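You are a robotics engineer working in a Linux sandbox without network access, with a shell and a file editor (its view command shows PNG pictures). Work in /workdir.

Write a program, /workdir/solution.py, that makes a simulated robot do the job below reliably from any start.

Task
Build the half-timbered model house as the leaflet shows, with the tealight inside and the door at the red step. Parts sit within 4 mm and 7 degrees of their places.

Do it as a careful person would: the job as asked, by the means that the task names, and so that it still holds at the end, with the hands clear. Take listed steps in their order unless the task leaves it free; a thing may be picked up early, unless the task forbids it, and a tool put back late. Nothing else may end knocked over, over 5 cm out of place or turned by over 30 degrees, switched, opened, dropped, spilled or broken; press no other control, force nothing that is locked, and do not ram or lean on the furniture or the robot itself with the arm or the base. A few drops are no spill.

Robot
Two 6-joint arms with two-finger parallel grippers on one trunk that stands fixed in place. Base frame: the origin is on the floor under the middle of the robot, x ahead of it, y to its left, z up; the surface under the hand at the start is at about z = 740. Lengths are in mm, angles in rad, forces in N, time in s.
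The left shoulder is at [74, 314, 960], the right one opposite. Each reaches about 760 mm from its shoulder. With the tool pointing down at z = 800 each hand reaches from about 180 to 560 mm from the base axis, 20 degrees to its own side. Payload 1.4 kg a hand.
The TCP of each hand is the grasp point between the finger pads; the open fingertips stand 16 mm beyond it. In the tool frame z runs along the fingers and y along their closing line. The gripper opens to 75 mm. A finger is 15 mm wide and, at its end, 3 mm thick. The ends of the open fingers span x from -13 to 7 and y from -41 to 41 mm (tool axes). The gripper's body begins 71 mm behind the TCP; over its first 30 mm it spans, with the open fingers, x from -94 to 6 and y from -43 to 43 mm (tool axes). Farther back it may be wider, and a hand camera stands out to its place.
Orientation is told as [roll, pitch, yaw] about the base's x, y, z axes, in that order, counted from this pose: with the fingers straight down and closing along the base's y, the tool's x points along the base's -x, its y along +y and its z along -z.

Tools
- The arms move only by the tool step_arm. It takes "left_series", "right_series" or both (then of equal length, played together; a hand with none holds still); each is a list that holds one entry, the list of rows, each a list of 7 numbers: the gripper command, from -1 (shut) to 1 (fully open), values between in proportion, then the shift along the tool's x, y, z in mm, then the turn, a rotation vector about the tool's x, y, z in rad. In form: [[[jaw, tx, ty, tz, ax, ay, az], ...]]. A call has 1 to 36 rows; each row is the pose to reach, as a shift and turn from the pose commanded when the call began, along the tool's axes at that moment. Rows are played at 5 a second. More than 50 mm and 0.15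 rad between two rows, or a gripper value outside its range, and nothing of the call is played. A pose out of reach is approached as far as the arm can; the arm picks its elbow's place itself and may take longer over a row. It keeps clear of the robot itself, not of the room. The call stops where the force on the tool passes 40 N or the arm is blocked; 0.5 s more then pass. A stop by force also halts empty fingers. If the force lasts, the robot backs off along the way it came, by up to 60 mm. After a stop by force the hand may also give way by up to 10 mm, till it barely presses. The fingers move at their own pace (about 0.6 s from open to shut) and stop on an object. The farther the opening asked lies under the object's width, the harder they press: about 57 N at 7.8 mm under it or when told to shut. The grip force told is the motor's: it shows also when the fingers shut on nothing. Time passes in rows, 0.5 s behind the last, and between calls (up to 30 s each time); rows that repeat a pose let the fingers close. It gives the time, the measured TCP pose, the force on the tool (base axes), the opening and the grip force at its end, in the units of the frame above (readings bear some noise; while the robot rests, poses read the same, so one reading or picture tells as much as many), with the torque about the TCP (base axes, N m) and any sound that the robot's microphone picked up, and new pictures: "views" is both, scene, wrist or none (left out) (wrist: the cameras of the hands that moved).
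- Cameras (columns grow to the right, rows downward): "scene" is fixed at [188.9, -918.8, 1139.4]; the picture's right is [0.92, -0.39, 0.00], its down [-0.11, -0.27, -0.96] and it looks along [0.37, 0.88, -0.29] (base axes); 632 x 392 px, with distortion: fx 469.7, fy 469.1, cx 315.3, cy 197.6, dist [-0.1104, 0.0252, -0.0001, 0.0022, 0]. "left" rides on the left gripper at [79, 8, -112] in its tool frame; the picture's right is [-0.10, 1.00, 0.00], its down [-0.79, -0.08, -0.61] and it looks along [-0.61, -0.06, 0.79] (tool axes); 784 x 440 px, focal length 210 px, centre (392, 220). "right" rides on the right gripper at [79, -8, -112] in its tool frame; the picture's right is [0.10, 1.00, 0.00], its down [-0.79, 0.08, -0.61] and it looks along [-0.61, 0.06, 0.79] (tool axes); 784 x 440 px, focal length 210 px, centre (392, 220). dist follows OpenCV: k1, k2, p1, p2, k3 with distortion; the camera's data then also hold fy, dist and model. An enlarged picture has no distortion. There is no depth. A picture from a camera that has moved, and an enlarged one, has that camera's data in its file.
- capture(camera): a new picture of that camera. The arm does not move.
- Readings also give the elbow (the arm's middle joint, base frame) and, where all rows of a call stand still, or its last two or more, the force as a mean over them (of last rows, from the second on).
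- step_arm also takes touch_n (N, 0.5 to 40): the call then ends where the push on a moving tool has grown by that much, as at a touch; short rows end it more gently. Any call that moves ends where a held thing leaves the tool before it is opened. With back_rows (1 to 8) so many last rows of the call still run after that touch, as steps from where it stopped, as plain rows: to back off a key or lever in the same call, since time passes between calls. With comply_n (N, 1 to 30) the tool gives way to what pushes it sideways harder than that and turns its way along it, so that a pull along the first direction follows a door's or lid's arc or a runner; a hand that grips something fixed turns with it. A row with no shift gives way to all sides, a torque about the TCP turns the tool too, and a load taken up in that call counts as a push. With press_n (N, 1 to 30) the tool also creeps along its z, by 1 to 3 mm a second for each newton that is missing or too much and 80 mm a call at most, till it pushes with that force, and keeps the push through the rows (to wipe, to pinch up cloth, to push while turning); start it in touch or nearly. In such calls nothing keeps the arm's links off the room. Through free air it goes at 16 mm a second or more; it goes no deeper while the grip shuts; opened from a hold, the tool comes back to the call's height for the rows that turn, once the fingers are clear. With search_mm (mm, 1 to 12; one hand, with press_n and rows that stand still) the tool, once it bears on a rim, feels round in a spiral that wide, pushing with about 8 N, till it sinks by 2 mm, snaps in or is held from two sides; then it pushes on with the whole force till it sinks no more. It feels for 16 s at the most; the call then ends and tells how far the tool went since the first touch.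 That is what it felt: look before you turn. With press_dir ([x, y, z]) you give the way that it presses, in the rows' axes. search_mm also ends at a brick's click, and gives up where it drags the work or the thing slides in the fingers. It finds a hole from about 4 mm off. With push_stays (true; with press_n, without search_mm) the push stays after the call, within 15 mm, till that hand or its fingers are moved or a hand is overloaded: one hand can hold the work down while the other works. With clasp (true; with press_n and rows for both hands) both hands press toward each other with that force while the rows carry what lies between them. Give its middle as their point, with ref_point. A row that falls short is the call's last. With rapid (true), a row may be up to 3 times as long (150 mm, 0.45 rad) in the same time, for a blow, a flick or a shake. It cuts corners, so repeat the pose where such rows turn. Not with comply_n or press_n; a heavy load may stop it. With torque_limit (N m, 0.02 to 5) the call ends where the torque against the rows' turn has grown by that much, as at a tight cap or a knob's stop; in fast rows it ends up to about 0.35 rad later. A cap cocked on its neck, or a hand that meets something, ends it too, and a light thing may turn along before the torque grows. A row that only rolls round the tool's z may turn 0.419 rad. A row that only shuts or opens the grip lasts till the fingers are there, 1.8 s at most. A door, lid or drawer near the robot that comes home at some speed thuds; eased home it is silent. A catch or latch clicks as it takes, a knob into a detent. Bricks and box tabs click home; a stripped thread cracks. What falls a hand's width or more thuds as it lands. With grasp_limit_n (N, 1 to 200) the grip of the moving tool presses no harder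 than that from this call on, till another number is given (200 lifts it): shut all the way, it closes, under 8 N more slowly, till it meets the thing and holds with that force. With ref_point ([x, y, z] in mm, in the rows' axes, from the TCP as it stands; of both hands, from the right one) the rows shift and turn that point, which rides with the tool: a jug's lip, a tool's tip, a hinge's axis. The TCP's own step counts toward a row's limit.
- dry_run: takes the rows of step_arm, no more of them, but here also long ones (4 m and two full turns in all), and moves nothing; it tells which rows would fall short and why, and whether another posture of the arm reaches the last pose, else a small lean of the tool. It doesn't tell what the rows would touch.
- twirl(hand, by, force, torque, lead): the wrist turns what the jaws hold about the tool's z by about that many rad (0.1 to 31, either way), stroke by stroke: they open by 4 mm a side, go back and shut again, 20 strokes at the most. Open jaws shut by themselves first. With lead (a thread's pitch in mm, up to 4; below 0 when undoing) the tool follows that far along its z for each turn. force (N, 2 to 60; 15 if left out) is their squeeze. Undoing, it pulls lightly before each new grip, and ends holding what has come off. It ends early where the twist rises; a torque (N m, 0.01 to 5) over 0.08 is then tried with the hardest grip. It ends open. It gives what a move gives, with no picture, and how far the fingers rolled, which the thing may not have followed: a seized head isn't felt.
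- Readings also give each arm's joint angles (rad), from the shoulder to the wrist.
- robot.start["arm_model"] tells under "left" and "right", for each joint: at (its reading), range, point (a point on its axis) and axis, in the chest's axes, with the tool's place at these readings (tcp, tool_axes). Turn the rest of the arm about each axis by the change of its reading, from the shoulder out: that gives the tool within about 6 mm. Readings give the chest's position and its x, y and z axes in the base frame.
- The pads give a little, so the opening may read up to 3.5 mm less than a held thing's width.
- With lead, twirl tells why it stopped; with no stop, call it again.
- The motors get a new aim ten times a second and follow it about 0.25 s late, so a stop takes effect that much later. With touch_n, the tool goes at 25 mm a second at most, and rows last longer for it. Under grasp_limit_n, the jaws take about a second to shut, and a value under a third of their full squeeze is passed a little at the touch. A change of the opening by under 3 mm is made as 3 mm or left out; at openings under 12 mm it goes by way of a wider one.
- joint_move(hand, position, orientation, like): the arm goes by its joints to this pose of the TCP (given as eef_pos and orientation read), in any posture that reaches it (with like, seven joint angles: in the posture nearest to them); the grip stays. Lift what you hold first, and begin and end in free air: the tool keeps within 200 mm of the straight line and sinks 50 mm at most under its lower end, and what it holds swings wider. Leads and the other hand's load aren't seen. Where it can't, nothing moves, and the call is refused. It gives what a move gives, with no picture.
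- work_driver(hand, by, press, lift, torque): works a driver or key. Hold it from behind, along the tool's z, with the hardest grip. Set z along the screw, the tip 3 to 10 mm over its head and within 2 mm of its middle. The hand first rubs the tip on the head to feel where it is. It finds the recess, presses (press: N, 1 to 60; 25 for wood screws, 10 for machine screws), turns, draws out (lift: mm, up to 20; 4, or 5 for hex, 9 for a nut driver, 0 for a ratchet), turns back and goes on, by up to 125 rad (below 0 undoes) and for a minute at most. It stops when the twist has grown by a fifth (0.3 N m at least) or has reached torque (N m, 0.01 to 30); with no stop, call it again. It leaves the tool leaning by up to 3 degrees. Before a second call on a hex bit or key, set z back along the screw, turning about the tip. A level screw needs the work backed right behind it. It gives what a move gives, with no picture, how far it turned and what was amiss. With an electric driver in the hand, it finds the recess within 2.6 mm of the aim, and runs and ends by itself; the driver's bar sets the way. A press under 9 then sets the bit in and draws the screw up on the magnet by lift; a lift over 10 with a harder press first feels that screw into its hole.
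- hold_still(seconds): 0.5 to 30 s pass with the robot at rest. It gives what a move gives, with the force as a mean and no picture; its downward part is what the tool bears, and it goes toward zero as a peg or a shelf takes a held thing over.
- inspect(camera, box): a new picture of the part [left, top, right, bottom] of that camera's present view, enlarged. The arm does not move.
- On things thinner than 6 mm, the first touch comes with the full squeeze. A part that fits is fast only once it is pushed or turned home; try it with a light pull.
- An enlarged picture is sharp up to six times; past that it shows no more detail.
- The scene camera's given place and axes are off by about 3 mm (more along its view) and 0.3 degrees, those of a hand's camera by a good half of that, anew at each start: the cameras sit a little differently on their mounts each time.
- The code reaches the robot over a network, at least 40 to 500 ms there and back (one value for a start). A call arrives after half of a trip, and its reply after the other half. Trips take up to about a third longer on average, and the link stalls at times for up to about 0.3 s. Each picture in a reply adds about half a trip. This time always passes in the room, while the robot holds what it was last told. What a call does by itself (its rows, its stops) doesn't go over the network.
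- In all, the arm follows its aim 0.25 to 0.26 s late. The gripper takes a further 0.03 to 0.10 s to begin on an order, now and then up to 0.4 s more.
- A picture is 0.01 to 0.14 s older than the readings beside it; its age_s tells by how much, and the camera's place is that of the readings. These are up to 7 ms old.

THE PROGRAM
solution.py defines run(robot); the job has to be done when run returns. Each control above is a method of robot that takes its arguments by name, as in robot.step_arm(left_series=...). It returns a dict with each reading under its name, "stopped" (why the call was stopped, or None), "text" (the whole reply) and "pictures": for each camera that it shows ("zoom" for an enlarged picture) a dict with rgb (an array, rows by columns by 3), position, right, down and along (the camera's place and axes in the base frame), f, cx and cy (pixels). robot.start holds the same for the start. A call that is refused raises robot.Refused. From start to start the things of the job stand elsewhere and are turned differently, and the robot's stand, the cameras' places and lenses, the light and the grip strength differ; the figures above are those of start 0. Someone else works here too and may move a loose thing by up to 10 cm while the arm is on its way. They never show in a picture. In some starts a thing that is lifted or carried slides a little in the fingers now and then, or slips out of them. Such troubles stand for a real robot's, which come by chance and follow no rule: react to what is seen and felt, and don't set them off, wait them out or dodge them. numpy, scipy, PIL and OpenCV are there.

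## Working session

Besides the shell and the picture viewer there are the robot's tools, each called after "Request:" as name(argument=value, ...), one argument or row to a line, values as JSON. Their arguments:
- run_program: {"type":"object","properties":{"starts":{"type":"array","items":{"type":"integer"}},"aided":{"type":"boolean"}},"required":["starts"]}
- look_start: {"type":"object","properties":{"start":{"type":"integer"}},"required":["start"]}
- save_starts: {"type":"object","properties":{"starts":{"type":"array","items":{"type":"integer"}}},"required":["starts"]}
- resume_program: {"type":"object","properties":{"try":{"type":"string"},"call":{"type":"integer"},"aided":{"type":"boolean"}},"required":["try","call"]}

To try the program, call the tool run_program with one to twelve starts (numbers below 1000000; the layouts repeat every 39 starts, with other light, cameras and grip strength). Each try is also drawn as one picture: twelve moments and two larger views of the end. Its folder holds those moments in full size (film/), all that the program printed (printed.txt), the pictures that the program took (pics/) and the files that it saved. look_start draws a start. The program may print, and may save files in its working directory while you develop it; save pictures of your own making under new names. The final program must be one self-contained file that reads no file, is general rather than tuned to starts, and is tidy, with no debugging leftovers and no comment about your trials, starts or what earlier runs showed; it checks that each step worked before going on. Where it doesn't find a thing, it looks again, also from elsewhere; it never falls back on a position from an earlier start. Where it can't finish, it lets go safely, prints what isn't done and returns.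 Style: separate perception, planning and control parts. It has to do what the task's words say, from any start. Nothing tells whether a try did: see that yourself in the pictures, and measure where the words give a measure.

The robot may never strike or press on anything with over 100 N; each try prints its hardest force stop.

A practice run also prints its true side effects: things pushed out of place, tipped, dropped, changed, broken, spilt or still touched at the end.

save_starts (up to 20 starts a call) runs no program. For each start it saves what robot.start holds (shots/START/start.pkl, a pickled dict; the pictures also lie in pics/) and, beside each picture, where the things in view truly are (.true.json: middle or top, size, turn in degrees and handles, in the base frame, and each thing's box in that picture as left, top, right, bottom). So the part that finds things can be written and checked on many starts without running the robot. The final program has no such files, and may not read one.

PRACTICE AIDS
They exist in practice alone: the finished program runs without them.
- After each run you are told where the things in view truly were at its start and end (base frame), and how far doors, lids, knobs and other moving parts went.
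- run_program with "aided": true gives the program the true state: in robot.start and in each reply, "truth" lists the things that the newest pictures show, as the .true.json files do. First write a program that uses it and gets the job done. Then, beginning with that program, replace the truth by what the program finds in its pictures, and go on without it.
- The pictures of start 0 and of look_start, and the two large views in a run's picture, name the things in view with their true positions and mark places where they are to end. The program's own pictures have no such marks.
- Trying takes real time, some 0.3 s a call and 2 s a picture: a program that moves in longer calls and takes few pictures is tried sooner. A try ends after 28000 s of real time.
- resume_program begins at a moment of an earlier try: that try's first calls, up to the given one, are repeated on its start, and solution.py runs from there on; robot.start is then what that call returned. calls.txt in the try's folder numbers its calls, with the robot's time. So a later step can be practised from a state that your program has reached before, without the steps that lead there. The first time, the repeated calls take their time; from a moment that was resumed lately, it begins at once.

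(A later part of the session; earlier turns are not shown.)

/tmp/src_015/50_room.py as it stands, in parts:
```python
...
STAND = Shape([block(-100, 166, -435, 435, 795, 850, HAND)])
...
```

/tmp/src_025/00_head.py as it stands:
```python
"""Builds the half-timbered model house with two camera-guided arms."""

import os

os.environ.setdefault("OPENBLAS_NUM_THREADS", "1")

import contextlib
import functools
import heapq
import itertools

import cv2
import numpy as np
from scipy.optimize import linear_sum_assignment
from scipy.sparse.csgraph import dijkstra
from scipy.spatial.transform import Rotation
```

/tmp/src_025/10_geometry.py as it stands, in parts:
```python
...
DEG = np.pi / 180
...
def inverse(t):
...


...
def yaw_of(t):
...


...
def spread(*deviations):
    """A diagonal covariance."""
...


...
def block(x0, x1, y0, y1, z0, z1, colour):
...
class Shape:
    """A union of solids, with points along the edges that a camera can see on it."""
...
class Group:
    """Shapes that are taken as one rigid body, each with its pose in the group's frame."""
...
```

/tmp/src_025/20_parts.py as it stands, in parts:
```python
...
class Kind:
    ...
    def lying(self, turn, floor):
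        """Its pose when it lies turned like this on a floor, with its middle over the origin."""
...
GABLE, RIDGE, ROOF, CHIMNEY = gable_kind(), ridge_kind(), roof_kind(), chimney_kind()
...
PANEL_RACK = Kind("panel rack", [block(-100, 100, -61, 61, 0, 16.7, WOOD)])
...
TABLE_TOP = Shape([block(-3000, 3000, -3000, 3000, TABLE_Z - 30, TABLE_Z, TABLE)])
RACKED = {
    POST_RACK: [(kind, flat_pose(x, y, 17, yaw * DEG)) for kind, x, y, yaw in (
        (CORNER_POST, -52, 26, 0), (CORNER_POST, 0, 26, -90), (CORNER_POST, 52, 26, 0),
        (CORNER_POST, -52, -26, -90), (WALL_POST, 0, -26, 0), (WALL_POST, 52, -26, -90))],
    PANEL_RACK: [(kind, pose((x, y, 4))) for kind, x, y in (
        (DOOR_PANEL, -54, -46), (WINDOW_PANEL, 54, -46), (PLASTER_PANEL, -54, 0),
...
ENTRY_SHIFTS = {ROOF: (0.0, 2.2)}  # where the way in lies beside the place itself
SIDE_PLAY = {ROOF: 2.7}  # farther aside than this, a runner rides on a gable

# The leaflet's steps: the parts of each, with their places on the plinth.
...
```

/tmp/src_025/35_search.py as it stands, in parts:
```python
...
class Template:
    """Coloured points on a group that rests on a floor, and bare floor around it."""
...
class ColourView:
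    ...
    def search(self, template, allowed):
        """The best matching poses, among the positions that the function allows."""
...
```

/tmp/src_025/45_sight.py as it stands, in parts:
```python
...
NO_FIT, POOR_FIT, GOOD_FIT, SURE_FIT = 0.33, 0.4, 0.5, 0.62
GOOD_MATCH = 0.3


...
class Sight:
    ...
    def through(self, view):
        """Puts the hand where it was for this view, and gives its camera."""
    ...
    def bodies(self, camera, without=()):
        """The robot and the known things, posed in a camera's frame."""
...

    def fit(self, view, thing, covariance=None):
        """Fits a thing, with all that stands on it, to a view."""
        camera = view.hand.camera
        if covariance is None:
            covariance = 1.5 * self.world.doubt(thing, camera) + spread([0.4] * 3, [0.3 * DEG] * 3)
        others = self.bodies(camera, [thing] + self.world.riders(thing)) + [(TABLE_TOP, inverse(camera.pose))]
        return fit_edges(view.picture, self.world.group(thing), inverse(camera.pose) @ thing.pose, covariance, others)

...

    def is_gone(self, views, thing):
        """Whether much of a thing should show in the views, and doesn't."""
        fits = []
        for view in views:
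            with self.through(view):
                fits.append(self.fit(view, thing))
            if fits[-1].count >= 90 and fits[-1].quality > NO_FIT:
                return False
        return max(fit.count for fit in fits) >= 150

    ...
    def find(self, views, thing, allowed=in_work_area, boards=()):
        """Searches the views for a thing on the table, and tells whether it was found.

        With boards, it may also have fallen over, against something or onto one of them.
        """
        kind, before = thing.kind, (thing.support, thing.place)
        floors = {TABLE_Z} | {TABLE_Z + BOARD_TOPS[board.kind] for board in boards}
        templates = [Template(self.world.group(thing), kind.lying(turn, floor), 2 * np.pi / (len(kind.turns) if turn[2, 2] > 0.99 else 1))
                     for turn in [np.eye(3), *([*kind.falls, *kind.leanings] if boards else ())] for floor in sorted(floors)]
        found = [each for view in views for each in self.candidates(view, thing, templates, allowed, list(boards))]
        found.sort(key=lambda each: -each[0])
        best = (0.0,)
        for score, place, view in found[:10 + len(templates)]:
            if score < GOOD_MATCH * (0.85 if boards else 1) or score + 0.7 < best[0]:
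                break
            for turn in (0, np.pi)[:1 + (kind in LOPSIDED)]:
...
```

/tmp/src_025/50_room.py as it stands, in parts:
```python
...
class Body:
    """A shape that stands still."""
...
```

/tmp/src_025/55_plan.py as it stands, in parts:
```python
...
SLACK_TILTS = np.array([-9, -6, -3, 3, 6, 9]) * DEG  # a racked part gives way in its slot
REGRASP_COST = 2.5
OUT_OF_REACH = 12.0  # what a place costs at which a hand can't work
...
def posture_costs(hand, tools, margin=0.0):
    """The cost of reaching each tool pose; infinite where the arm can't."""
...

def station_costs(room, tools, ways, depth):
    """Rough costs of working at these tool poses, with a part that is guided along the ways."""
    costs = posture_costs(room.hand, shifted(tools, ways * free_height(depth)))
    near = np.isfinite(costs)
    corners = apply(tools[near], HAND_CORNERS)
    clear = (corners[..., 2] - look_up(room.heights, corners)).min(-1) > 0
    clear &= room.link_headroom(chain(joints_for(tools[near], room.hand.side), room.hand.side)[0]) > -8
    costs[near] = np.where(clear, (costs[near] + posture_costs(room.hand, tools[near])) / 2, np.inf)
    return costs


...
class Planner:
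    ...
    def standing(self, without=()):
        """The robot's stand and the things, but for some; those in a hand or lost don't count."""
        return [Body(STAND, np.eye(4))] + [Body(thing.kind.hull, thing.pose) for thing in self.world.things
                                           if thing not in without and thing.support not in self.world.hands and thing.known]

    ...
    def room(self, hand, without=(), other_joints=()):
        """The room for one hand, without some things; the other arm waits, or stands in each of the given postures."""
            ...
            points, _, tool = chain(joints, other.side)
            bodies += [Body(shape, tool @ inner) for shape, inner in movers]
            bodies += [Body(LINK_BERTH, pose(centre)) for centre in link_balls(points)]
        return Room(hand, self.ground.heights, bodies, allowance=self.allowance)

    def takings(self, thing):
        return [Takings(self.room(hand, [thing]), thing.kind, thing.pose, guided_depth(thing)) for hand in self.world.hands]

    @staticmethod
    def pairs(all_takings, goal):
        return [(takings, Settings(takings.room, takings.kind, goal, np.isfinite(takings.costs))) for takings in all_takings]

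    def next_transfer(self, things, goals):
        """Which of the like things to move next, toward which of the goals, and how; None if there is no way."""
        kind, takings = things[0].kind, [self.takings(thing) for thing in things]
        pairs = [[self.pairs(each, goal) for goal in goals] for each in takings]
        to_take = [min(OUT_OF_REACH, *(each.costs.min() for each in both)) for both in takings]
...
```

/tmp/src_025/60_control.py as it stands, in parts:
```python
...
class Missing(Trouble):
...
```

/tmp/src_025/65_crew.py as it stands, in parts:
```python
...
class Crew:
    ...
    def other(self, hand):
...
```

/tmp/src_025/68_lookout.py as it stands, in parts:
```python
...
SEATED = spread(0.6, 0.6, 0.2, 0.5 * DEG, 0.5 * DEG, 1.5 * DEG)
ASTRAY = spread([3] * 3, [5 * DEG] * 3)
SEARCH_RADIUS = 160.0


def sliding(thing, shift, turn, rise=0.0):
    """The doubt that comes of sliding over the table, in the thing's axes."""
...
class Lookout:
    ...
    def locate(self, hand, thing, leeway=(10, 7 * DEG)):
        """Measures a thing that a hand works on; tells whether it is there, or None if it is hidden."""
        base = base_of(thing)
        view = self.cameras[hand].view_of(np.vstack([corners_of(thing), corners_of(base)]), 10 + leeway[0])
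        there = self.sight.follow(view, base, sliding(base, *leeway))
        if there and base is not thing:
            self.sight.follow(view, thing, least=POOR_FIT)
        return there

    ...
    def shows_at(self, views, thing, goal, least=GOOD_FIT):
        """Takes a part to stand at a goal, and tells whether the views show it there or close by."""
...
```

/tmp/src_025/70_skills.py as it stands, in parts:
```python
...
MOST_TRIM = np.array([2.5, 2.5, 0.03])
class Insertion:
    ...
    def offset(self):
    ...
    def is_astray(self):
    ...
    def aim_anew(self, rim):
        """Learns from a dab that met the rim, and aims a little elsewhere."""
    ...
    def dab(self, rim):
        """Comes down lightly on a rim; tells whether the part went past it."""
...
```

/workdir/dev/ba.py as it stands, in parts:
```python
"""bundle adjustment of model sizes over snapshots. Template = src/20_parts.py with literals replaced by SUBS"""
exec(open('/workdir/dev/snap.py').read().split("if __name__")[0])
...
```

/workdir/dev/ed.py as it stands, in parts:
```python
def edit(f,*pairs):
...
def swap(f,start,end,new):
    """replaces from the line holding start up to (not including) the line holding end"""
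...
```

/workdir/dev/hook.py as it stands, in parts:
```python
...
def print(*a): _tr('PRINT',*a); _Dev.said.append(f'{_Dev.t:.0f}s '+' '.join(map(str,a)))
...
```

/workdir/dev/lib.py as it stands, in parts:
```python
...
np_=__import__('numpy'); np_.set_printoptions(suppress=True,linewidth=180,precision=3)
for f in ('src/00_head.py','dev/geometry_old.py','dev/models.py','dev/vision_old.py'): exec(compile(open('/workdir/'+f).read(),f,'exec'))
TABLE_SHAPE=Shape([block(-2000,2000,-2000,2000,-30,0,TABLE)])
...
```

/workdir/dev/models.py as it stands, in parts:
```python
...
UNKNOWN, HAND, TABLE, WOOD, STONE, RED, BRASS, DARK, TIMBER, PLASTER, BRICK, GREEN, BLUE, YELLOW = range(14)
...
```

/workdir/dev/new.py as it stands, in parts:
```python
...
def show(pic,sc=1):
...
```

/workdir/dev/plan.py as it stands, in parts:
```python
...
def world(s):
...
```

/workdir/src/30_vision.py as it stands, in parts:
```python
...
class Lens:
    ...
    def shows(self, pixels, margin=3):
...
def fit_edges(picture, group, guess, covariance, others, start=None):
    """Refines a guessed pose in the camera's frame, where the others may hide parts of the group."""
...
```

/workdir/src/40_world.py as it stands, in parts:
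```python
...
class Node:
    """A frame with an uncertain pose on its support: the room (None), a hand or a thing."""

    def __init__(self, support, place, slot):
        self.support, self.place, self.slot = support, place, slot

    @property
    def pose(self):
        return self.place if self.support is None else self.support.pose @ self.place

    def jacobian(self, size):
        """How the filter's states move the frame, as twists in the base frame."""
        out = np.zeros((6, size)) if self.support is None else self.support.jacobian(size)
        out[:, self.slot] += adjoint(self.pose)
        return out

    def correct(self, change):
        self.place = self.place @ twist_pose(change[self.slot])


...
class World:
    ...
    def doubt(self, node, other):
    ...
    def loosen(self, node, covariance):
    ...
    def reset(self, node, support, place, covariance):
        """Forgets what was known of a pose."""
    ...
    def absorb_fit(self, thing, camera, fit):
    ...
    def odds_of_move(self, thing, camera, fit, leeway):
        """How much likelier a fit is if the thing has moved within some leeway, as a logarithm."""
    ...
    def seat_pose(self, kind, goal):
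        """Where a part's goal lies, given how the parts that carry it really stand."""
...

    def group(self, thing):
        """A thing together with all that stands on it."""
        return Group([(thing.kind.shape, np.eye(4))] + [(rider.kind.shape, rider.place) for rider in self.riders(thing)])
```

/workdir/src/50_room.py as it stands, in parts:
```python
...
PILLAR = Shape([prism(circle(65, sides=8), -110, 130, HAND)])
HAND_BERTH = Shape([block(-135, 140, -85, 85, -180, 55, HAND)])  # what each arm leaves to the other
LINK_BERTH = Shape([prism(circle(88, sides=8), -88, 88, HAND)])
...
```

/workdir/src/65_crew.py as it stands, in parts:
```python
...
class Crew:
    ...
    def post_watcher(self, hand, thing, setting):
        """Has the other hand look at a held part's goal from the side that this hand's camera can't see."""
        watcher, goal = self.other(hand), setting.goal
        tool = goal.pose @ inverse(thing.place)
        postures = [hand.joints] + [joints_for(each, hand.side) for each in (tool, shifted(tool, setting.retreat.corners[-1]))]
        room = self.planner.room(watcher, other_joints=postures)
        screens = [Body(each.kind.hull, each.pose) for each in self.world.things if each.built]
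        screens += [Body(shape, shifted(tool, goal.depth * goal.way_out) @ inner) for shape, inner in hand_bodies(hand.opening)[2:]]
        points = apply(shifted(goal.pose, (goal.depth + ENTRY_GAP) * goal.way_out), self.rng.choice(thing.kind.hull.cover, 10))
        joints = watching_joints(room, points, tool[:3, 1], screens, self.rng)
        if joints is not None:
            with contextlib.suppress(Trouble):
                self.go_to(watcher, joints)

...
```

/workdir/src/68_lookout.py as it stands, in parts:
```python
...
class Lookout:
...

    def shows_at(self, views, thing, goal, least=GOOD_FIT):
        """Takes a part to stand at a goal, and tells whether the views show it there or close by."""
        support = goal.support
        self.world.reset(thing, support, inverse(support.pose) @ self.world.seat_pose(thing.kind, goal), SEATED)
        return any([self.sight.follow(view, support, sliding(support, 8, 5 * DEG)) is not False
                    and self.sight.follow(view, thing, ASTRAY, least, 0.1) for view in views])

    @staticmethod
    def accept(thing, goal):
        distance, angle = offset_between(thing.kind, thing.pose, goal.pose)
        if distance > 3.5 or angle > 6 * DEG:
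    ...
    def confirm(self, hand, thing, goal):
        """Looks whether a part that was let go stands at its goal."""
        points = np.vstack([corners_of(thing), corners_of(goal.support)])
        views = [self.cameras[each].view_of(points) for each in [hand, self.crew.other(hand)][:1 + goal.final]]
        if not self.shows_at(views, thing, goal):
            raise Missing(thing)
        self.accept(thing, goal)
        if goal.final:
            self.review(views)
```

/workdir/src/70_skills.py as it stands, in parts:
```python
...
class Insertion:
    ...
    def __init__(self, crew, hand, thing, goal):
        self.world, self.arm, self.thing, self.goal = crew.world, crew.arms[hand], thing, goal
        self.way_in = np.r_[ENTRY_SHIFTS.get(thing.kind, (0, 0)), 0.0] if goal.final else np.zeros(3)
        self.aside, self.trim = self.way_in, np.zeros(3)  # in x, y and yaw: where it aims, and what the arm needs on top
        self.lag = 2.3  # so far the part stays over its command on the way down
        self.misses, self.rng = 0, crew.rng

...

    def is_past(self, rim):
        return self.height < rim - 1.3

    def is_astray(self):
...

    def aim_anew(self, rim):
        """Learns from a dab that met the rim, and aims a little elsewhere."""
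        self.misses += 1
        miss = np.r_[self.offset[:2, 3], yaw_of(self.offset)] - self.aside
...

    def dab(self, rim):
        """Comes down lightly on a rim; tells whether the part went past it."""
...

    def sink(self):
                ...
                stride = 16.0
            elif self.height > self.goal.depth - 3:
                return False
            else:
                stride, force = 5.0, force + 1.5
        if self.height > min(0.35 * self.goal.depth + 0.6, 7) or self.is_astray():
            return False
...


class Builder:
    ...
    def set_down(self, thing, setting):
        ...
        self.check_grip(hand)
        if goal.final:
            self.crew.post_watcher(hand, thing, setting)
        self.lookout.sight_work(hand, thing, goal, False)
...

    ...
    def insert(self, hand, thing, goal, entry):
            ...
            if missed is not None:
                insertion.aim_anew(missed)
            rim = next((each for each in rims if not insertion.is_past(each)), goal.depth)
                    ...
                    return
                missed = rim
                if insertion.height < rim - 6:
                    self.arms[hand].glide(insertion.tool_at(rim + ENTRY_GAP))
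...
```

```bash
cd /workdir && cat > /tmp/e2.py <<'E'
exec(open('dev/ed.py').read())
edit('src/00_head.py',('import linear_sum_assignment','import linear_sum_assignment, linprog'))
edit('src/20_parts.py',('''SIDE_PLAY = {ROOF: 2.7}  # farther aside than this, a runner rides on a gable
''','''# Farther aside than this, a roof's runner rides on a gable, and a panel wedges the posts apart.
SIDE_PLAY = {ROOF: 2.7} | {kind: 3.4 for kind, _ in RACKED[PANEL_RACK]}
'''))
edit('src/40_world.py',('''    def group(self, thing):
        """A thing together with all that stands on it."""
        return Group([(thing.kind.shape, np.eye(4))] + [(rider.kind.shape, rider.place) for rider in self.riders(thing)])''',
'''
def group_of(thing, riders):
    return Group([(thing.kind.shape, np.eye(4))] + [(rider.kind.shape, rider.place) for rider in riders])'''))
swap('src/45_sight.py','    def fit(self, view, thing, covariance=None):','    def is_gone(','''    def fit(self, view, thing, covariance=None, alone=False):
        """Fits a thing to a view, alone or with all that stands on it."""
        camera, riders = view.hand.camera, [] if alone else self.world.riders(thing)
        if covariance is None:
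            covariance = 1.5 * self.world.doubt(thing, camera) + LEAST_DOUBT
        others = self.bodies(camera, [thing] + riders) + [(TABLE_TOP, inverse(camera.pose))]
        return fit_edges(view.picture, group_of(thing, riders), inverse(camera.pose) @ thing.pose, covariance, others)

    def extent(self, view, thing):
        """How many points on a thing's edges a view should show."""
        with self.through(view):
            return self.fit(view, thing).count

    def follow(self, view, thing, leeway=None, least=GOOD_FIT, margin=0.07, alone=False):
        """Measures a thing near where it is believed to be, or within some leeway.

        Tells whether it is there; None if too little of it shows.
        """
        with self.through(view) as camera:
            fit = self.fit(view, thing, alone=alone)
            fewest = 90 if least >= SURE_FIT else 30
            if fit.count < fewest:
                return None
            if leeway is not None:
                wide = self.fit(view, thing, self.world.doubt(thing, camera) + leeway + LEAST_DOUBT, alone)
                if wide.count >= fewest and wide.quality > max(fit.quality + margin, least):
                    self.world.loosen(thing, leeway)
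                    fit = wide
                elif fit.quality > SURE_FIT and self.world.odds_of_move(thing, camera, fit, leeway) > SURE_MOVE:
                    self.world.loosen(thing, leeway)
            if fit.quality >= least:
                self.world.absorb_fit(thing, camera, fit)
                return True
        return bool(self.world.riders(thing) and not alone and self.follow(view, thing, leeway, SURE_FIT, margin, True))

''')
edit('src/45_sight.py',('''GOOD_MATCH = 0.3
''','''GOOD_MATCH, SURE_MOVE = 0.3, 55.0
LEAST_DOUBT = spread([0.4] * 3, [0.3 * DEG] * 3)
'''),('Template(self.world.group(thing), kind.lying(turn, floor), 2 * np.pi / (len(kind.turns) if turn[2, 2] > 0.99 else 1))','Template(group, kind.lying(turn, floor), 2 * np.pi / (len(kind.turns) if turn[2, 2] > 0.99 else 1))'),
('kind, before = thing.kind, (thing.support, thing.place)','kind, before, group = thing.kind, (thing.support, thing.place), group_of(thing, self.world.riders(thing))'))
edit('src/50_room.py',('''HAND_BERTH =''','''STAND_BERTH = Shape([block(*np.c_[STAND.low - 18, STAND.high + 18].ravel(), HAND)])
HAND_BERTH ='''))
edit('src/55_plan.py',('''        return [Body(STAND, np.eye(4))] + [Body(thing.kind.hull, thing.pose) for thing in self.world.things
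                                           if thing not in without''','''        return [Body(STAND_BERTH, np.eye(4))] + [Body(thing.kind.hull, thing.pose) for thing in self.world.things
                                                 if thing not in without'''),
('''    costs[near] = np.where(clear, (costs[near] + posture_costs(room.hand, tools[near])) / 2, np.inf)
''','''    costs[near] = np.where(clear, (costs[near] + posture_costs(room.hand, tools[near])) / 2, np.inf)
    costs[near] += sum(SNAG_COST * is_like(tools[near], snag) for snag in room.hand.snags)
'''),
('REGRASP_COST = 2.5','REGRASP_COST, SNAG_COST = 2.5, 2.0'),
('''def station_costs(''','''def is_like(tools, tool):
    """Which of the tool's poses lie within a finger's length and a few degrees of a given one."""
    cosines = ((tools[..., :3, :3] * tool[:3, :3]).sum((-1, -2)) - 1) / 2
    return (np.linalg.norm(tools[..., :3, 3] - tool[:3, 3], axis=-1) < 30) & (cosines > np.cos(12 * DEG))


def station_costs('''))
# lookout
swap('src/68_lookout.py','    def shows_at(self','    @staticmethod','''    def shows_at(self, views, thing, goal, least=GOOD_FIT):
        """Takes a part to stand at a goal, and tells whether the views show it there or close by."""
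        support, shown = goal.support, False
        self.world.reset(thing, support, inverse(support.pose) @ self.world.seat_pose(thing.kind, goal), SEATED)
        views = [view for view in views if self.sight.follow(view, support, sliding(support, 8, 5 * DEG)) is not False]
        for view in sorted(views, key=lambda view: -self.sight.extent(view, thing)):
            shown = self.sight.follow(view, thing, None if shown else ASTRAY, least, 0.1) or shown
        return shown

''')
edit('src/68_lookout.py',('''        if goal.final:
            view = self.cameras[self.crew''','''        if support is not None:
            view = self.cameras[self.crew'''),
('for each in [hand, self.crew.other(hand)][:1 + goal.final]]','for each in (hand, self.crew.other(hand))]'))
edit('src/65_crew.py',('for each in self.world.things if each.built]','for each in self.world.riders(goal.support)]'))
# skills
edit('src/70_skills.py',('self.misses, self.rng = 0, crew.rng','self.misses, self.jams, self.rng = 0, 0, crew.rng'),
('''    def is_past(self, rim):
        return self.height < rim - 1.3
''','''    @property
    def leniency(self):
        """A shallow seat can't be told from its rim for sure, so each miss makes the bounds wider."""
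        return min(0.3 * self.misses, 1.5) * (self.goal.depth < 5)

    def is_past(self, rim):
        return self.height < rim - 1.3 + self.leniency
'''),
('''            elif self.height > self.goal.depth - 3:
                return False
''','''            elif self.height > self.goal.depth - 3 and force >= 1.5 * self.jams:
                self.jams += 1
                break
'''),
('''        if self.height > min(0.35 * self.goal.depth + 0.6, 7) or self.is_astray():''','''        if self.height > min(0.35 * self.goal.depth + 0.6, 7) + self.leniency or self.is_astray():'''),
('''        if goal.final:
            self.crew.post_watcher''','''        if goal.support is not None:
            self.crew.post_watcher'''),
('''                insertion.aim_anew(missed)''','''                insertion.learn_from_miss(missed)'''),
('''                missed = rim
                if insertion''','''                insertion.aim_anew()
                if insertion'''))
swap('src/70_skills.py','    def aim_anew(self, rim):','    def dab(self','''    def aim_anew(self):
        self.misses += 1
        self.trim *= self.misses % 5 > 0
        self.aside = self.way_in + self.rng.uniform(-1, 1, 3) * (1, 1, 0.008) * min(0.3 * (self.misses - 1), 1.6)

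    def learn_from_miss(self, rim):
        """Makes up for how the arm strayed in a dab that met the rim, and aims a little elsewhere."""
        miss = np.r_[self.offset[:2, 3], yaw_of(self.offset)] - self.aside
        self.trim = np.clip(self.trim - 0.4 * np.clip(miss, -MOST_TRIM, MOST_TRIM), -MOST_TRIM, MOST_TRIM)
        self.lag = min(self.lag + 0.7 * max(self.height - rim - 0.8, 0), 5.5)
        self.aim_anew()

''')
E
python3 /tmp/e2.py; grep -n "world.group\|\.group(" src/*.py dev/*.py | cut -c1-140; grep -n "def watching_joints" -A22 src/57_site.py; grep -n "def viewpoint" -A26 src/57_site.py
```

```text
dev/dabs.py:10:            kind=m and m.group(1)+(' R' if 'REST' in l else ''); n=0
dev/dabs.py:12:        if m and kind and float(m.group(1))<80: n+=1
dev/fall.py:6:    ns=[int(re.search(r' c(\d+)',l).group(1)) for l in open(d+'/trace.txt') if 'TAKE '+kind.name in l]
dev/shovestat.py:12:            D[last.group(1)].append((f.split('/')[3],p,w(a[5]-a[2]),q,w(b[2]-a[2]),a[6])); last=None
dev/surv.py:34:                if ok: draw(im,Edges(v.picture,W.group(t),inverse(cam.pose)@t.pose,S.bodies(cam,[t]+W.riders(t))))
106:def watching_joints(room, points, face, screens, rng):
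107-    """A posture with a view of some points, along a given line and past some bodies.
108-
109-    None if the present one will do, or there is none.
110-    """
111-    hand, spot = room.hand, points.mean(0)
112-
113-    def poorness(_, cameras):
114-        hidden = [np.any([body.shape.cast(apply(body.back, point), (cameras - point) @ body.place[:3, :3])[0] < 1
115-                          for body in screens], 0) for point in points]
116-        crossing = np.maximum(hand.side * (cameras[:, 1] - spot[1]) + 100, 0)
117-        return 8 * np.maximum(0.55 - np.abs(unit(spot - cameras) @ face), 0) + 4 * np.mean(hidden, 0) + crossing / 150
118-
119-    across, down, along = apply(inverse(hand.camera.pose), spot)
120-    present = poorness(None, hand.camera.pose[None, :3, 3])[0] if abs(across) < 1.5 * along and 0.1 < -down / along < 0.9 else np.inf
121-    joints = None if present < 1.6 else viewpoint(room, cover_of(hand_bodies(FULL_OPENING)), spot, 420, 30 * DEG, rng, poorness)
122-    if joints is None or poorness(None, (forward(joints, hand.side) @ hand.camera.place)[None, :3, 3])[0] > present - 0.5:
123-        return None
124-    return joints
75:def viewpoint(room, cover, target, distance, elevation, rng, penalty):
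76-    """Joint angles from which the hand's camera has a view of a point; the penalty judges joints and camera places."""
77-    hand, count = room.hand, 5000
78-    distances = distance * rng.uniform(0.8, 1.3, count)
79-    elevations = np.clip(elevation + rng.normal(0, 0.2, count), 0.25, 1.5)
80-    aside = rng.uniform((-0.6, 0.3), (0.6, 0.55), (count, 2))  # of the point in the picture, away from the fingers
81-    toward = rot_z(rng.uniform(-np.pi, np.pi, count)) @ rot_y(np.pi / 2 + elevations)
82-    turns = toward @ rot_z(np.pi / 2 + rng.normal(0, 0.7, count)) @ rot_y(aside[:, 0]) @ rot_x(-aside[:, 1])
83-    cameras = target - toward[:, :, 2] * distances[:, None]
84-    q = joints_for(pose(cameras, turns) @ inverse(hand.camera.place), hand.side)
85-    costs = 3 * np.log(distances / distance) ** 2 + 3 * (elevations - elevation) ** 2 + 0.3 * (q[:, 4] - np.pi / 2) ** 2
86-    near = joint_room(q) > 0.2
87-    q, costs = q[near], costs[near]
88-    costs += np.linalg.norm((q - hand.joints) * JOINT_WEIGHTS, axis=1) / 1500 + penalty(q, cameras[near])
89-    best = np.argsort(costs)[:250]
90-    best = best[room.headroom(q[best], cover) > 25] if len(best) else best
91-    return q[best[0]] if len(best) else None
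92-
93-
94-def waiting_joints(room, house, rng):
95-    """A posture out of the other arm's way, with the house in view."""
96-    side = room.hand.side
97-
98-    def in_the_way(q, _):
99-        points, _, tools = chain(q, side)
100-        spots = np.concatenate([points[:, 2:5], apply(tools, HAND_CORNERS), tools[:, None, :3, 3]], 1)
101-        return np.maximum(300 + side * spots[..., 1].T, 0).max(0) / 30 + np.maximum(tools[:, 0, 3] - 380, 0) / 100
```

```bash
cd /workdir && for r in "021_start150 228" "025_start166 266" "025_start183 93"; do set -- $r; echo "== $r"; grep -E "press|SET|DONE|PRINT|FOUND|TAKE|jaw|work" runs/$1/trace.txt | awk -v n=$2 '{c=substr($2,2)+0} c>n-16 && c<n+4' | cut -c1-135; done
```

```text
== 021_start150 228
 405.8 c213   press 6 to -1.0 f0.7 [-0.4 -0.2 -0.7][-0.1 0.0 -0.2] aim [0.0 0.0] [0.0 0.0] w 19.1
 407.9 c215   jaw 38 -> 38.2 grip 0.1
 409.8 c218 DONE corner post [-0.2 0.0 -0.0][0.1 0.1 0.0]
 409.8 c218 TAKE corner post left (406,476,757 y-68) cost 0.1 lean 0 slack 0 grip [0.0 0.0 60.0] cpu 96
 425.5 c226   jaw 0 -> 0.0 grip 39.0
 426.8 c227   jaw 44 -> 44.6 grip 0.2
 428.4 c228 PRINT Setback: the corner post isn't where it was.
 428.4 c230 PRINT Setback: the corner post stands 15.4 mm and 17 degrees off.
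 428.4 c230 TAKE corner post left (357,455,757 y22) cost 0.1 lean 0 slack 0 grip [0.0 0.0 60.0] cpu 99
== 025_start166 266
 471.4 c251   press 6 to -1.0 f0.7 [-0.3 2.0 0.2][0.2 0.7 -0.5] aim [0.0 0.0] [0.0 0.0] w 19.1
 473.7 c253   jaw 38 -> 38.2 grip 0.1
 477.0 c257 DONE corner post [-0.5 0.1 0.0][0.1 -0.0 -0.5]
 477.0 c257 TAKE corner post left (426,390,756 y-124) cost 3.3 lean 55 slack 0 grip [0.0 0.0 68.0] cpu 90
 494.9 c264   jaw 0 -> 0.0 grip 39.9
 496.4 c265   jaw 44 -> 44.4 grip 0.0
 498.1 c266 PRINT Setback: the corner post isn't where it was.
 498.1 c268 PRINT Setback: the corner post stands 13.1 mm and 16 degrees off.
 498.1 c268 TAKE corner post left (425,390,756 y-122) cost 0.2 lean 16 slack 0 grip [0.0 0.0 60.0] cpu 94
== 025_start183 93
 150.3 c78    press 6 to -1.0 f0.7 [-0.4 0.3 0.0][-0.1 0.1 -0.0] aim [0.0 0.0] [0.0 0.0] w 19.2
 152.7 c80    jaw 38 -> 38.1 grip 0.0
 154.7 c83  DONE corner post [0.0 -0.4 -0.0][-0.1 -0.2 -0.6]
 154.7 c83  TAKE corner post left (417,451,757 y-83) cost 0.2 lean 0 slack 0 grip [0.0 0.0 60.0] cpu 34
 171.0 c91    jaw 0 -> 0.0 grip 39.6
 172.3 c92    jaw 44 -> 44.4 grip 0.1
 174.0 c93  PRINT Setback: the corner post isn't where it was.
 174.0 c95  PRINT Setback: the corner post stands 14.6 mm and 15 degrees off.
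 174.0 c95  TAKE corner post left (465,510,757 y-85) cost 0.2 lean 10 slack 0 grip [0.0 0.0 60.0] cpu 37
```

```bash
cd /workdir && sed -i 's/W.group(t)/group_of(t,W.riders(t))/' dev/surv.py; grep -vE "settle|travel" runs/025_start183/trace.txt | awk '{c=substr($2,2)+0} c>83 && c<99' | cut -c1-120 | head -n 40; python3 dev/snap.py 025_start183 86 89 94 98
```

```text
 159.8 c85    view left zoom 2.9
 159.8 c85      fit post rack q0.66 n367 [-0.9 2.2 0.3][0.2 0.4 -0.5] 
 159.8 c85      fit post rack q0.66 n366 [-0.9 2.2 0.3][0.2 0.4 -0.4] wide
 159.8 c85      fit corner post q0.29 n366 [-1.4 0.3 -0.0][-0.6 -2.6 0.1] 
 162.6 c86    glide miss [1.3 -2.6 20.3] w 44.0
 163.8 c88    view left zoom 2.8
 163.8 c88      fit post rack q0.65 n353 [-0.4 1.9 -0.2][0.2 0.2 -0.7] 
 163.8 c88      fit post rack q0.65 n353 [-0.4 1.9 -0.2][0.2 0.2 -0.8] wide
 163.8 c88      fit corner post q0.21 n272 [-0.1 0.6 0.5][-1.2 -1.6 6.1] 
 171.0 c91    jaw 0 -> 0.0 grip 39.6
 172.3 c92    jaw 44 -> 44.4 grip 0.1
 174.0 c93    glide miss [-0.3 0.3 1.3] w 44.4
 174.0 c93  PRINT Setback: the corner post isn't where it was.
 174.0 c93  SEARCH corner post (418,452,757 y-84)
 174.0 c94    view left zoom 1.8
 174.0 c95    view right zoom 6.0
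 174.0 c95      fit post rack q0.67 n375 [-1.0 0.9 0.8][-0.0 0.2 -0.5] 
 174.0 c95      fit post rack q0.67 n372 [-1.0 0.9 0.8][-0.0 0.2 -0.5] wide
 174.0 c95      fit corner post q0.27 n154 [-2.0 0.7 -0.4][0.3 -1.6 -2.6] 
 174.0 c95      fit corner post q0.35 n176 [-2.6 -0.8 -0.7][3.0 -1.3 -3.8] wide
 174.0 c95      fit post rack q0.57 n406 [0.8 1.3 -1.5][-0.0 0.1 -0.6] 
 174.0 c95      fit post rack q0.56 n403 [1.2 2.4 -1.8][0.1 0.1 -0.5] wide
 174.0 c95      fit corner post q0.68 n301 [-1.4 0.2 -0.2][4.2 -1.9 -0.6] 
 174.0 c95      fit corner post q0.86 n289 [-5.5 1.0 2.6][0.8 -15.9 -0.5] wide
 174.0 c95  PRINT Setback: the corner post stands 14.6 mm and 15 degrees off.
 174.0 c95  TAKE corner post left (465,510,757 y-85) cost 0.2 lean 10 slack 0 grip [0.0 0.0 60.0] cpu 37
 180.1 c97    view left zoom 2.0
 180.1 c97      fit post rack q0.73 n586 [-1.0 0.9 -0.5][0.2 0.2 -0.1] 
 180.1 c97      fit post rack q0.73 n585 [-1.0 0.9 -0.5][0.2 0.2 -0.1] wide
 180.1 c97      fit corner post q0.87 n230 [-0.6 -0.1 -1.3][0.0 -0.3 0.2] 
 182.8 c98    glide miss [-1.1 -0.5 -0.8] w 44.4
```

View /workdir/v/m.png

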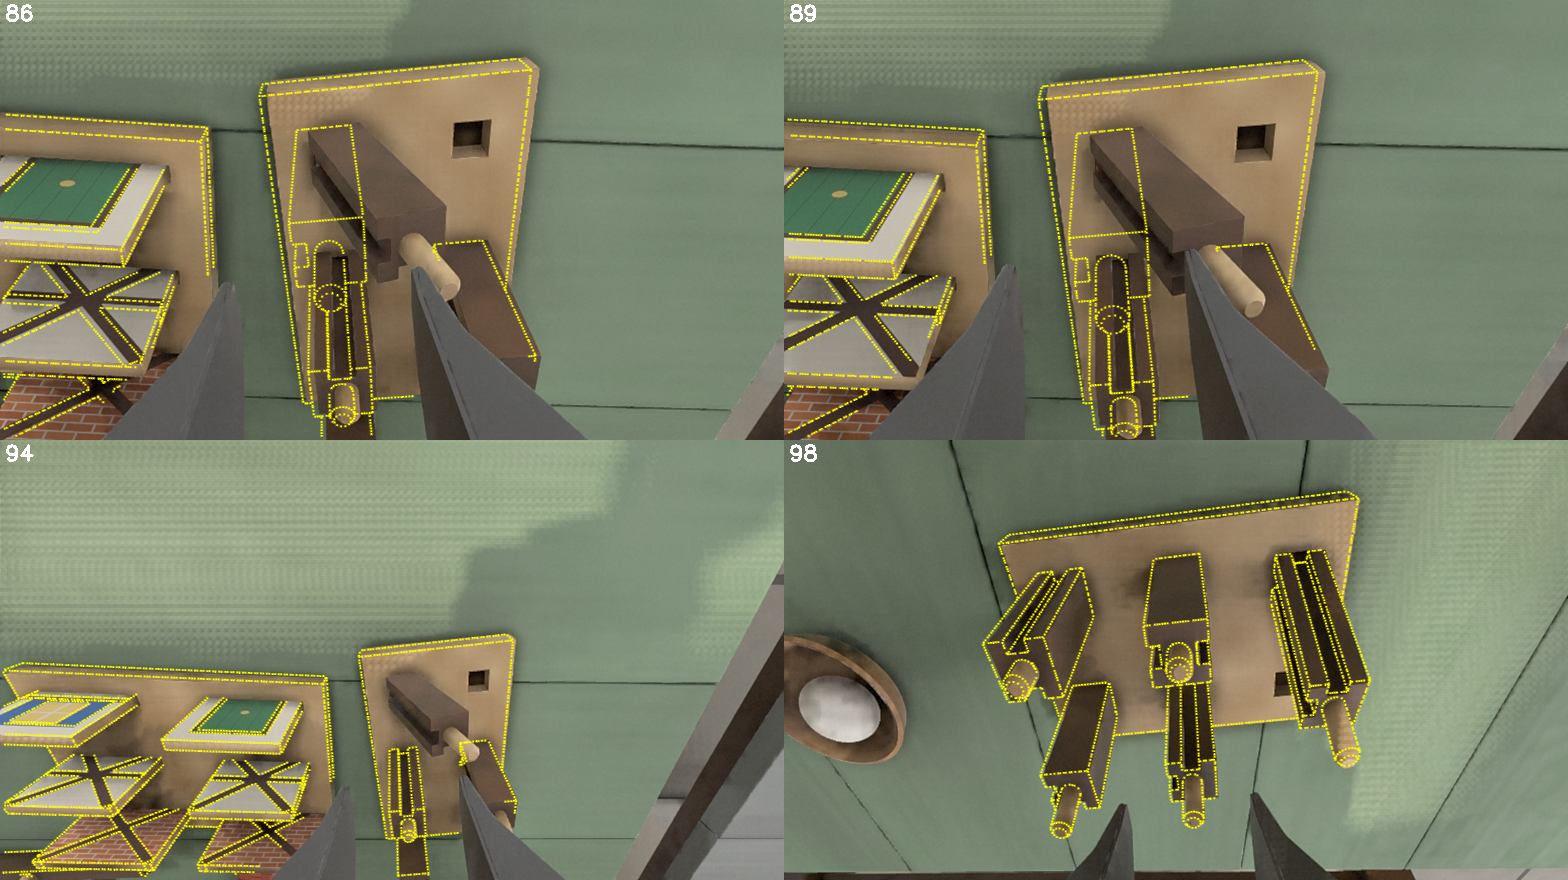

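```bash
cd /workdir && cat > /tmp/t73.py <<'E'
import glob,re,numpy as np,collections
D=collections.defaultdict(list)
for f in sorted(glob.glob('/workdir/runs/02[15]_start*/trace.txt')):
    L=open(f).read().split('\n'); cur=None
    for i,l in enumerate(L):
        m=re.search(r'TAKE (.*) (left|right) ',l)
        if m: cur=m.group(1); qs=[]
        elif cur and (m:=re.search(r'c(\d+) +fit (.*) q([\d.]+) n(\d+)',l)) and m.group(2)==cur and ('post' in cur or 'panel' in cur) and 'wide' not in l and 'wide' not in L[i+1]: qs.append((int(m.group(1)),float(m.group(3)),int(m.group(4))))
        elif cur and re.search(r' jaw |PRINT',l):
            for q in qs: D[cur].append(q[1])
            if qs and min(q[1] for q in qs)<0.47: print(f.split('/')[3],cur,qs,l[12:50])
            cur=None
for k,v in D.items(): print(k,len(v),np.percentile(v,[0,2,10,50]).round(2))
E
python3 /tmp/t73.py
```

```text
021_start150 corner post [(220, 0.2, 205), (223, 0.3, 280)]   jaw 0 -> 0.0 grip 39.0
025_start166 corner post [(259, 0.27, 69), (261, 0.31, 24)]   jaw 0 -> 0.0 grip 39.9
025_start183 corner post [(85, 0.29, 366), (88, 0.21, 272)]   jaw 0 -> 0.0 grip 39.6
corner post 208 [0.2  0.3  0.79 0.84]
wall post 98 [0.56 0.77 0.81 0.85]
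plaster panel 96 [0.57 0.59 0.62 0.71]
brick panel 110 [0.52 0.54 0.59 0.65]
window panel 46 [0.54 0.58 0.63 0.69]
door panel 46 [0.51 0.55 0.68 0.74]
```

```bash
cd /workdir && grep -vE "fit" runs/025_start183/trace.txt | awk '{c=substr($2,2)+0} c>48 && c<75' | cut -c1-120 | head -n 30; for r in "021_start150 218" "025_start166 257"; do set -- $r; grep -E "TAKE" runs/$1/trace.txt | awk -v n=$2 '{c=substr($2,2)+0} c>n-60 && c<n+4' | cut -c1-135; done
```

```text
  98.6 c50    view left zoom 3.0
  98.6 c51    view right zoom 3.8
  98.6 c51    work [1.0 0.3 2.1][0.5 -0.3 -0.0] seat [0.0 0.0] sd [0.21 0.16 0.18 0.16 0.21 0.54]
 103.7 c52    press 13 to -0.8 f0 [4.4 2.2 4.1][0.5 -1.1 0.1] aim [0.0 0.0] [-0.4 -0.1] w 36.3
 103.7 c53    view left zoom 2.8
 103.7 c54    view right zoom 3.8
 103.7 c54    work [4.7 1.7 4.1][0.6 -1.3 0.1] seat [0.0 0.0] sd [0.20 0.15 0.15 0.16 0.21 0.54]
 108.5 c55    press 13 to -0.8 f0 [1.0 0.1 0.9][0.3 -0.5 0.1] aim [-0.3 -0.2] [-1.4 -0.8] w 36.3
 110.6 c56    press 6 to -1.0 f0.7 [1.1 -0.4 0.9][0.3 -0.8 0.0] aim [-0.3 -0.2] [-1.4 -0.8] w 36.3
 113.0 c58    jaw 56 -> 56.2 grip 0.0
 114.5 c59    glide miss [2.0 -1.9 3.2] w 56.2
 114.5 c60    view left zoom 2.0
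 114.5 c61    view right zoom 3.7
 114.5 c61  DONE tealight [0.6 0.2 -0.0][-0.2 -0.1 0.0]
 114.5 c61  TAKE corner post left (413,501,757 y7) cost 0.1 lean 0 slack 0 grip [0.0 0.0 60.0] cpu 29
 122.6 c63    travel left 4 [416 500 869] w 44.4
 122.6 c64    view left zoom 2.3
 125.3 c65    glide miss [0.2 -2.1 0.5] w 44.4
 125.3 c66    view left zoom 1.9
 128.6 c67    settle miss [0.3 -0.6 0.1] [-0.1 0.2 -0.0] sag [0.0 0.0 0.4]
 130.3 c68    jaw 0 -> 19.2 grip 50.9
 131.9 c69    glide miss [1.6 0.2 -0.6] w 19.2
 131.9 c69  SET corner post (274,130,764 y-101) cost 0.2 lean 0 
 136.7 c70    travel left 3 [273 132 865] w 19.2
 136.7 c71    view left zoom 2.7
 136.7 c72    view right zoom 3.8
 136.7 c72    work [-3.6 0.8 33.3][0.1 0.5 0.6] seat [0.0 0.0] sd [0.25 0.19 0.26 0.14 0.17 0.29]
 141.1 c73    settle miss [-2.8 0.8 -0.4] [0.2 0.3 -0.1] sag [0.2 -0.0 0.4]
 141.1 c74    view left zoom 4.5
 338.6 c175 TAKE corner post left (455,493,757 y22) cost 0.1 lean 0 slack 0 grip [0.0 0.0 60.0] cpu 85
 376.3 c197 TAKE corner post left (378,407,757 y-68) cost 0.1 lean 0 slack 0 grip [0.0 0.0 60.0] cpu 90
 409.8 c218 TAKE corner post left (406,476,757 y-68) cost 0.1 lean 0 slack 0 grip [0.0 0.0 60.0] cpu 96
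 393.3 c211 TAKE corner post left (468,360,757 y-34) cost 0.2 lean 10 slack 0 grip [0.0 0.0 60.0] cpu 76
 433.9 c233 TAKE corner post left (353,375,756 y-124) cost 0.3 lean 20 slack 0 grip [0.0 0.0 60.0] cpu 82
 477.0 c257 TAKE corner post left (426,390,756 y-124) cost 3.3 lean 55 slack 0 grip [0.0 0.0 68.0] cpu 90
```

```bash
cd /workdir && python3 dev/snap.py 025_start183 64 66 85 3 && cp v/m.png v/a.png && python3 dev/snap.py 021_start150 177 199 220 223 && python3 - <<'E'
import cv2,numpy as np
a,b=cv2.imread('/workdir/v/a.png'),cv2.imread('/workdir/v/m.png')
cv2.imwrite('/workdir/v/m.png',cv2.resize(np.vstack([a[:440],b]),None,fx=.8,fy=.8,interpolation=cv2.INTER_AREA))
E
```

```text
(no output)
```

View /workdir/v/m.png

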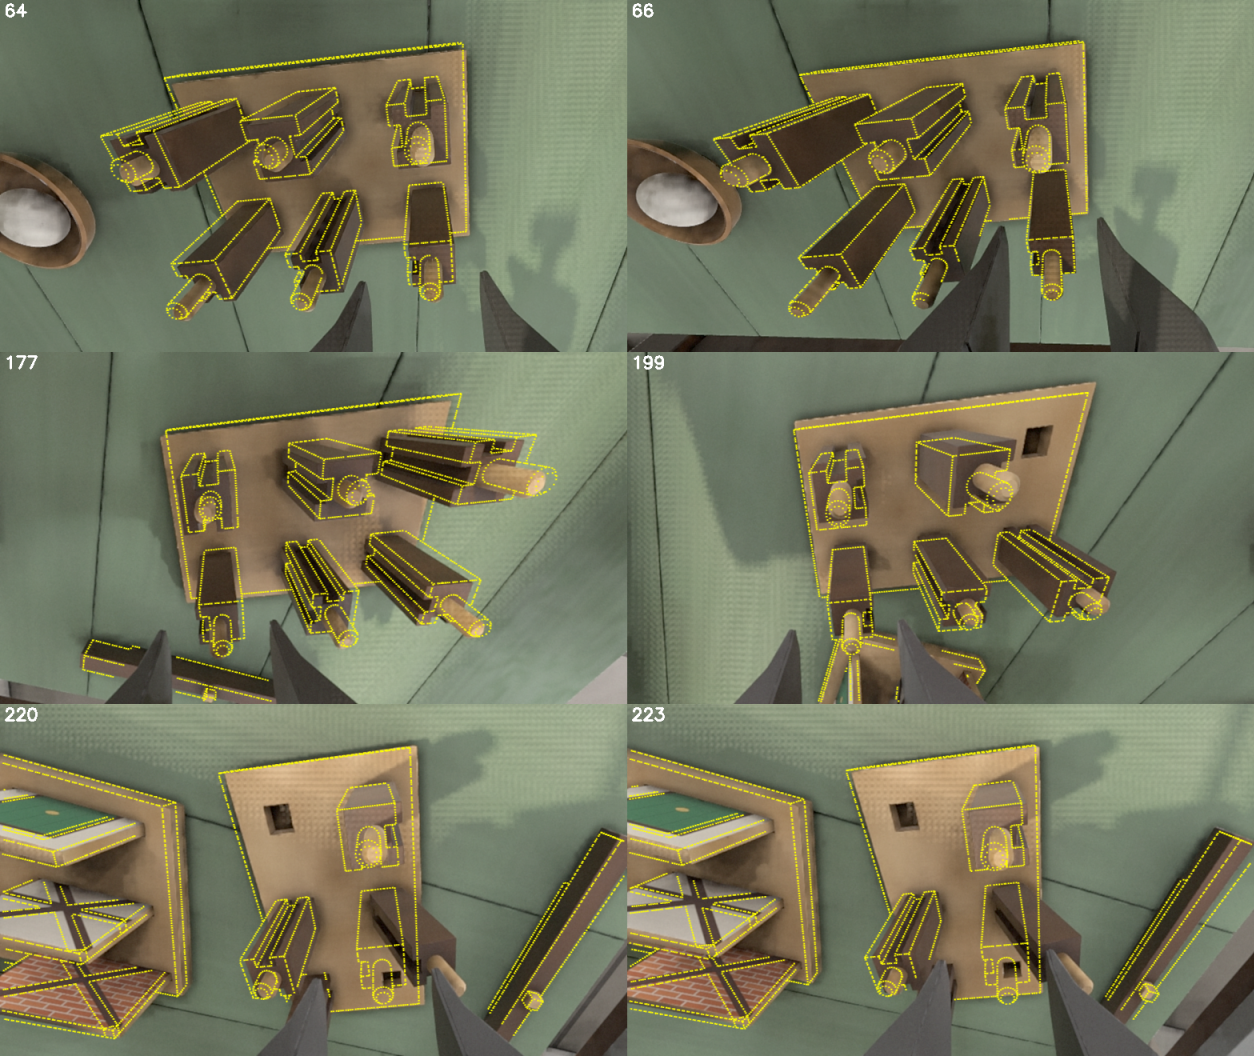

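```bash
cd /workdir && cat > /tmp/e3.py <<'E'
exec(open('dev/ed.py').read())
edit('src/68_lookout.py',('''        if there and base is not thing:
            self.sight.follow(view, thing, least=POOR_FIT)
''','''        if there and base is not thing and self.sight.follow(view, thing, LEANING, POOR_FIT, 0.3) is False:
            raise Missing(thing)
'''),('''ASTRAY = spread([3] * 3, [5 * DEG] * 3)
''','''ASTRAY = spread([3] * 3, [5 * DEG] * 3)
LEANING = spread(2.5, 2.5, 2, 9 * DEG, 9 * DEG, 5 * DEG)
'''),('None if shown else ASTRAY, least, 0.1)','None if shown else ASTRAY if goal.final else LEANING, least, 0.1)'))
E
python3 /tmp/e3.py; grep -E "SHOVE|TAKE|SET|PRINT|SEARCH|FOUND|STOPPED|DONE" runs/025_start178/trace.txt | awk '{c=substr($2,2)+0} c>660' | cut -c1-130 | head -n 24; python3 dev/snap.py 025_start178 686r 690r 692r 694r
```

```text
1368.1 c669 SET roof half (294,123,745 y-21) cost 0.4 lean 30 REST
1386.3 c676 DONE roof half [0.8 3.1 0.0][0.0 0.0 -0.1]
1386.3 c676 TAKE roof half left (296,125,745 y-21) cost 0.1 lean 10 slack 0 grip [0.0 -4.7 16.5] cpu 236
1404.2 c684 SET roof half (380,-31,899 y160) cost 0.2 lean 35 
1406.3 c685 STOPPED stopped in row 6 (left hand): the held thing left the tool; the commanded pose is now the measured one
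1406.3 c685 PRINT Setback: the left arm stopped: stopped in row 6 (left hand): the held thing left the tool; the commanded pose is
1406.3 c685 SEARCH roof half (398,141,936 y-30)
1464.9 c707 FOUND roof half (671,275,745 y-154) up [-0.0 -0.0 1.0]
1464.9 c707 TAKE roof half left (671,275,745 y-154) cost 4.4 lean 45 slack 15 grip [0.0 -4.7 19.0] cpu 259
1487.1 c718 SET roof half (503,373,745 y-80) cost 0.1 lean 45 REST
1501.4 c725 DONE roof half [-0.3 3.5 0.0][0.0 0.0 -0.1]
1501.4 c725 TAKE roof half left (507,374,745 y-80) cost 0.1 lean 0 slack 0 grip [0.0 -4.7 16.5] cpu 260
1517.3 c734 SET roof half (380,-31,899 y160) cost 0.3 lean 45 
1550.8 c749 DONE roof half [-0.7 -0.4 0.6][0.6 -0.2 -0.0]
1550.8 c749 SHOVE roof half left (748,235,745 y-154) -> (725,172,745 y-126) lean 30
1575.1 c754 PRINT Setback: the roof half isn't where it was.
1575.1 c754 SEARCH roof half (748,235,745 y-154)
1633.6 c778 FOUND roof half (269,177,745 y161) up [-0.0 0.0 1.0]
1633.6 c778 TAKE roof half left (269,177,745 y161) cost 0.2 lean 10 slack 0 grip [0.0 -4.7 16.5] cpu 296
1649.0 c781 PRINT Setback: the roof half isn't where it was.
1649.0 c781 SEARCH roof half (269,177,745 y161)
1649.0 c783 FOUND roof half (315,89,745 y61) up [-0.0 0.0 1.0]
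1649.0 c783 SHOVE roof half left (315,89,745 y61) -> (334,124,745 y61) lean 0
1668.2 c785 PRINT Setback: the roof half isn't where it was.
```

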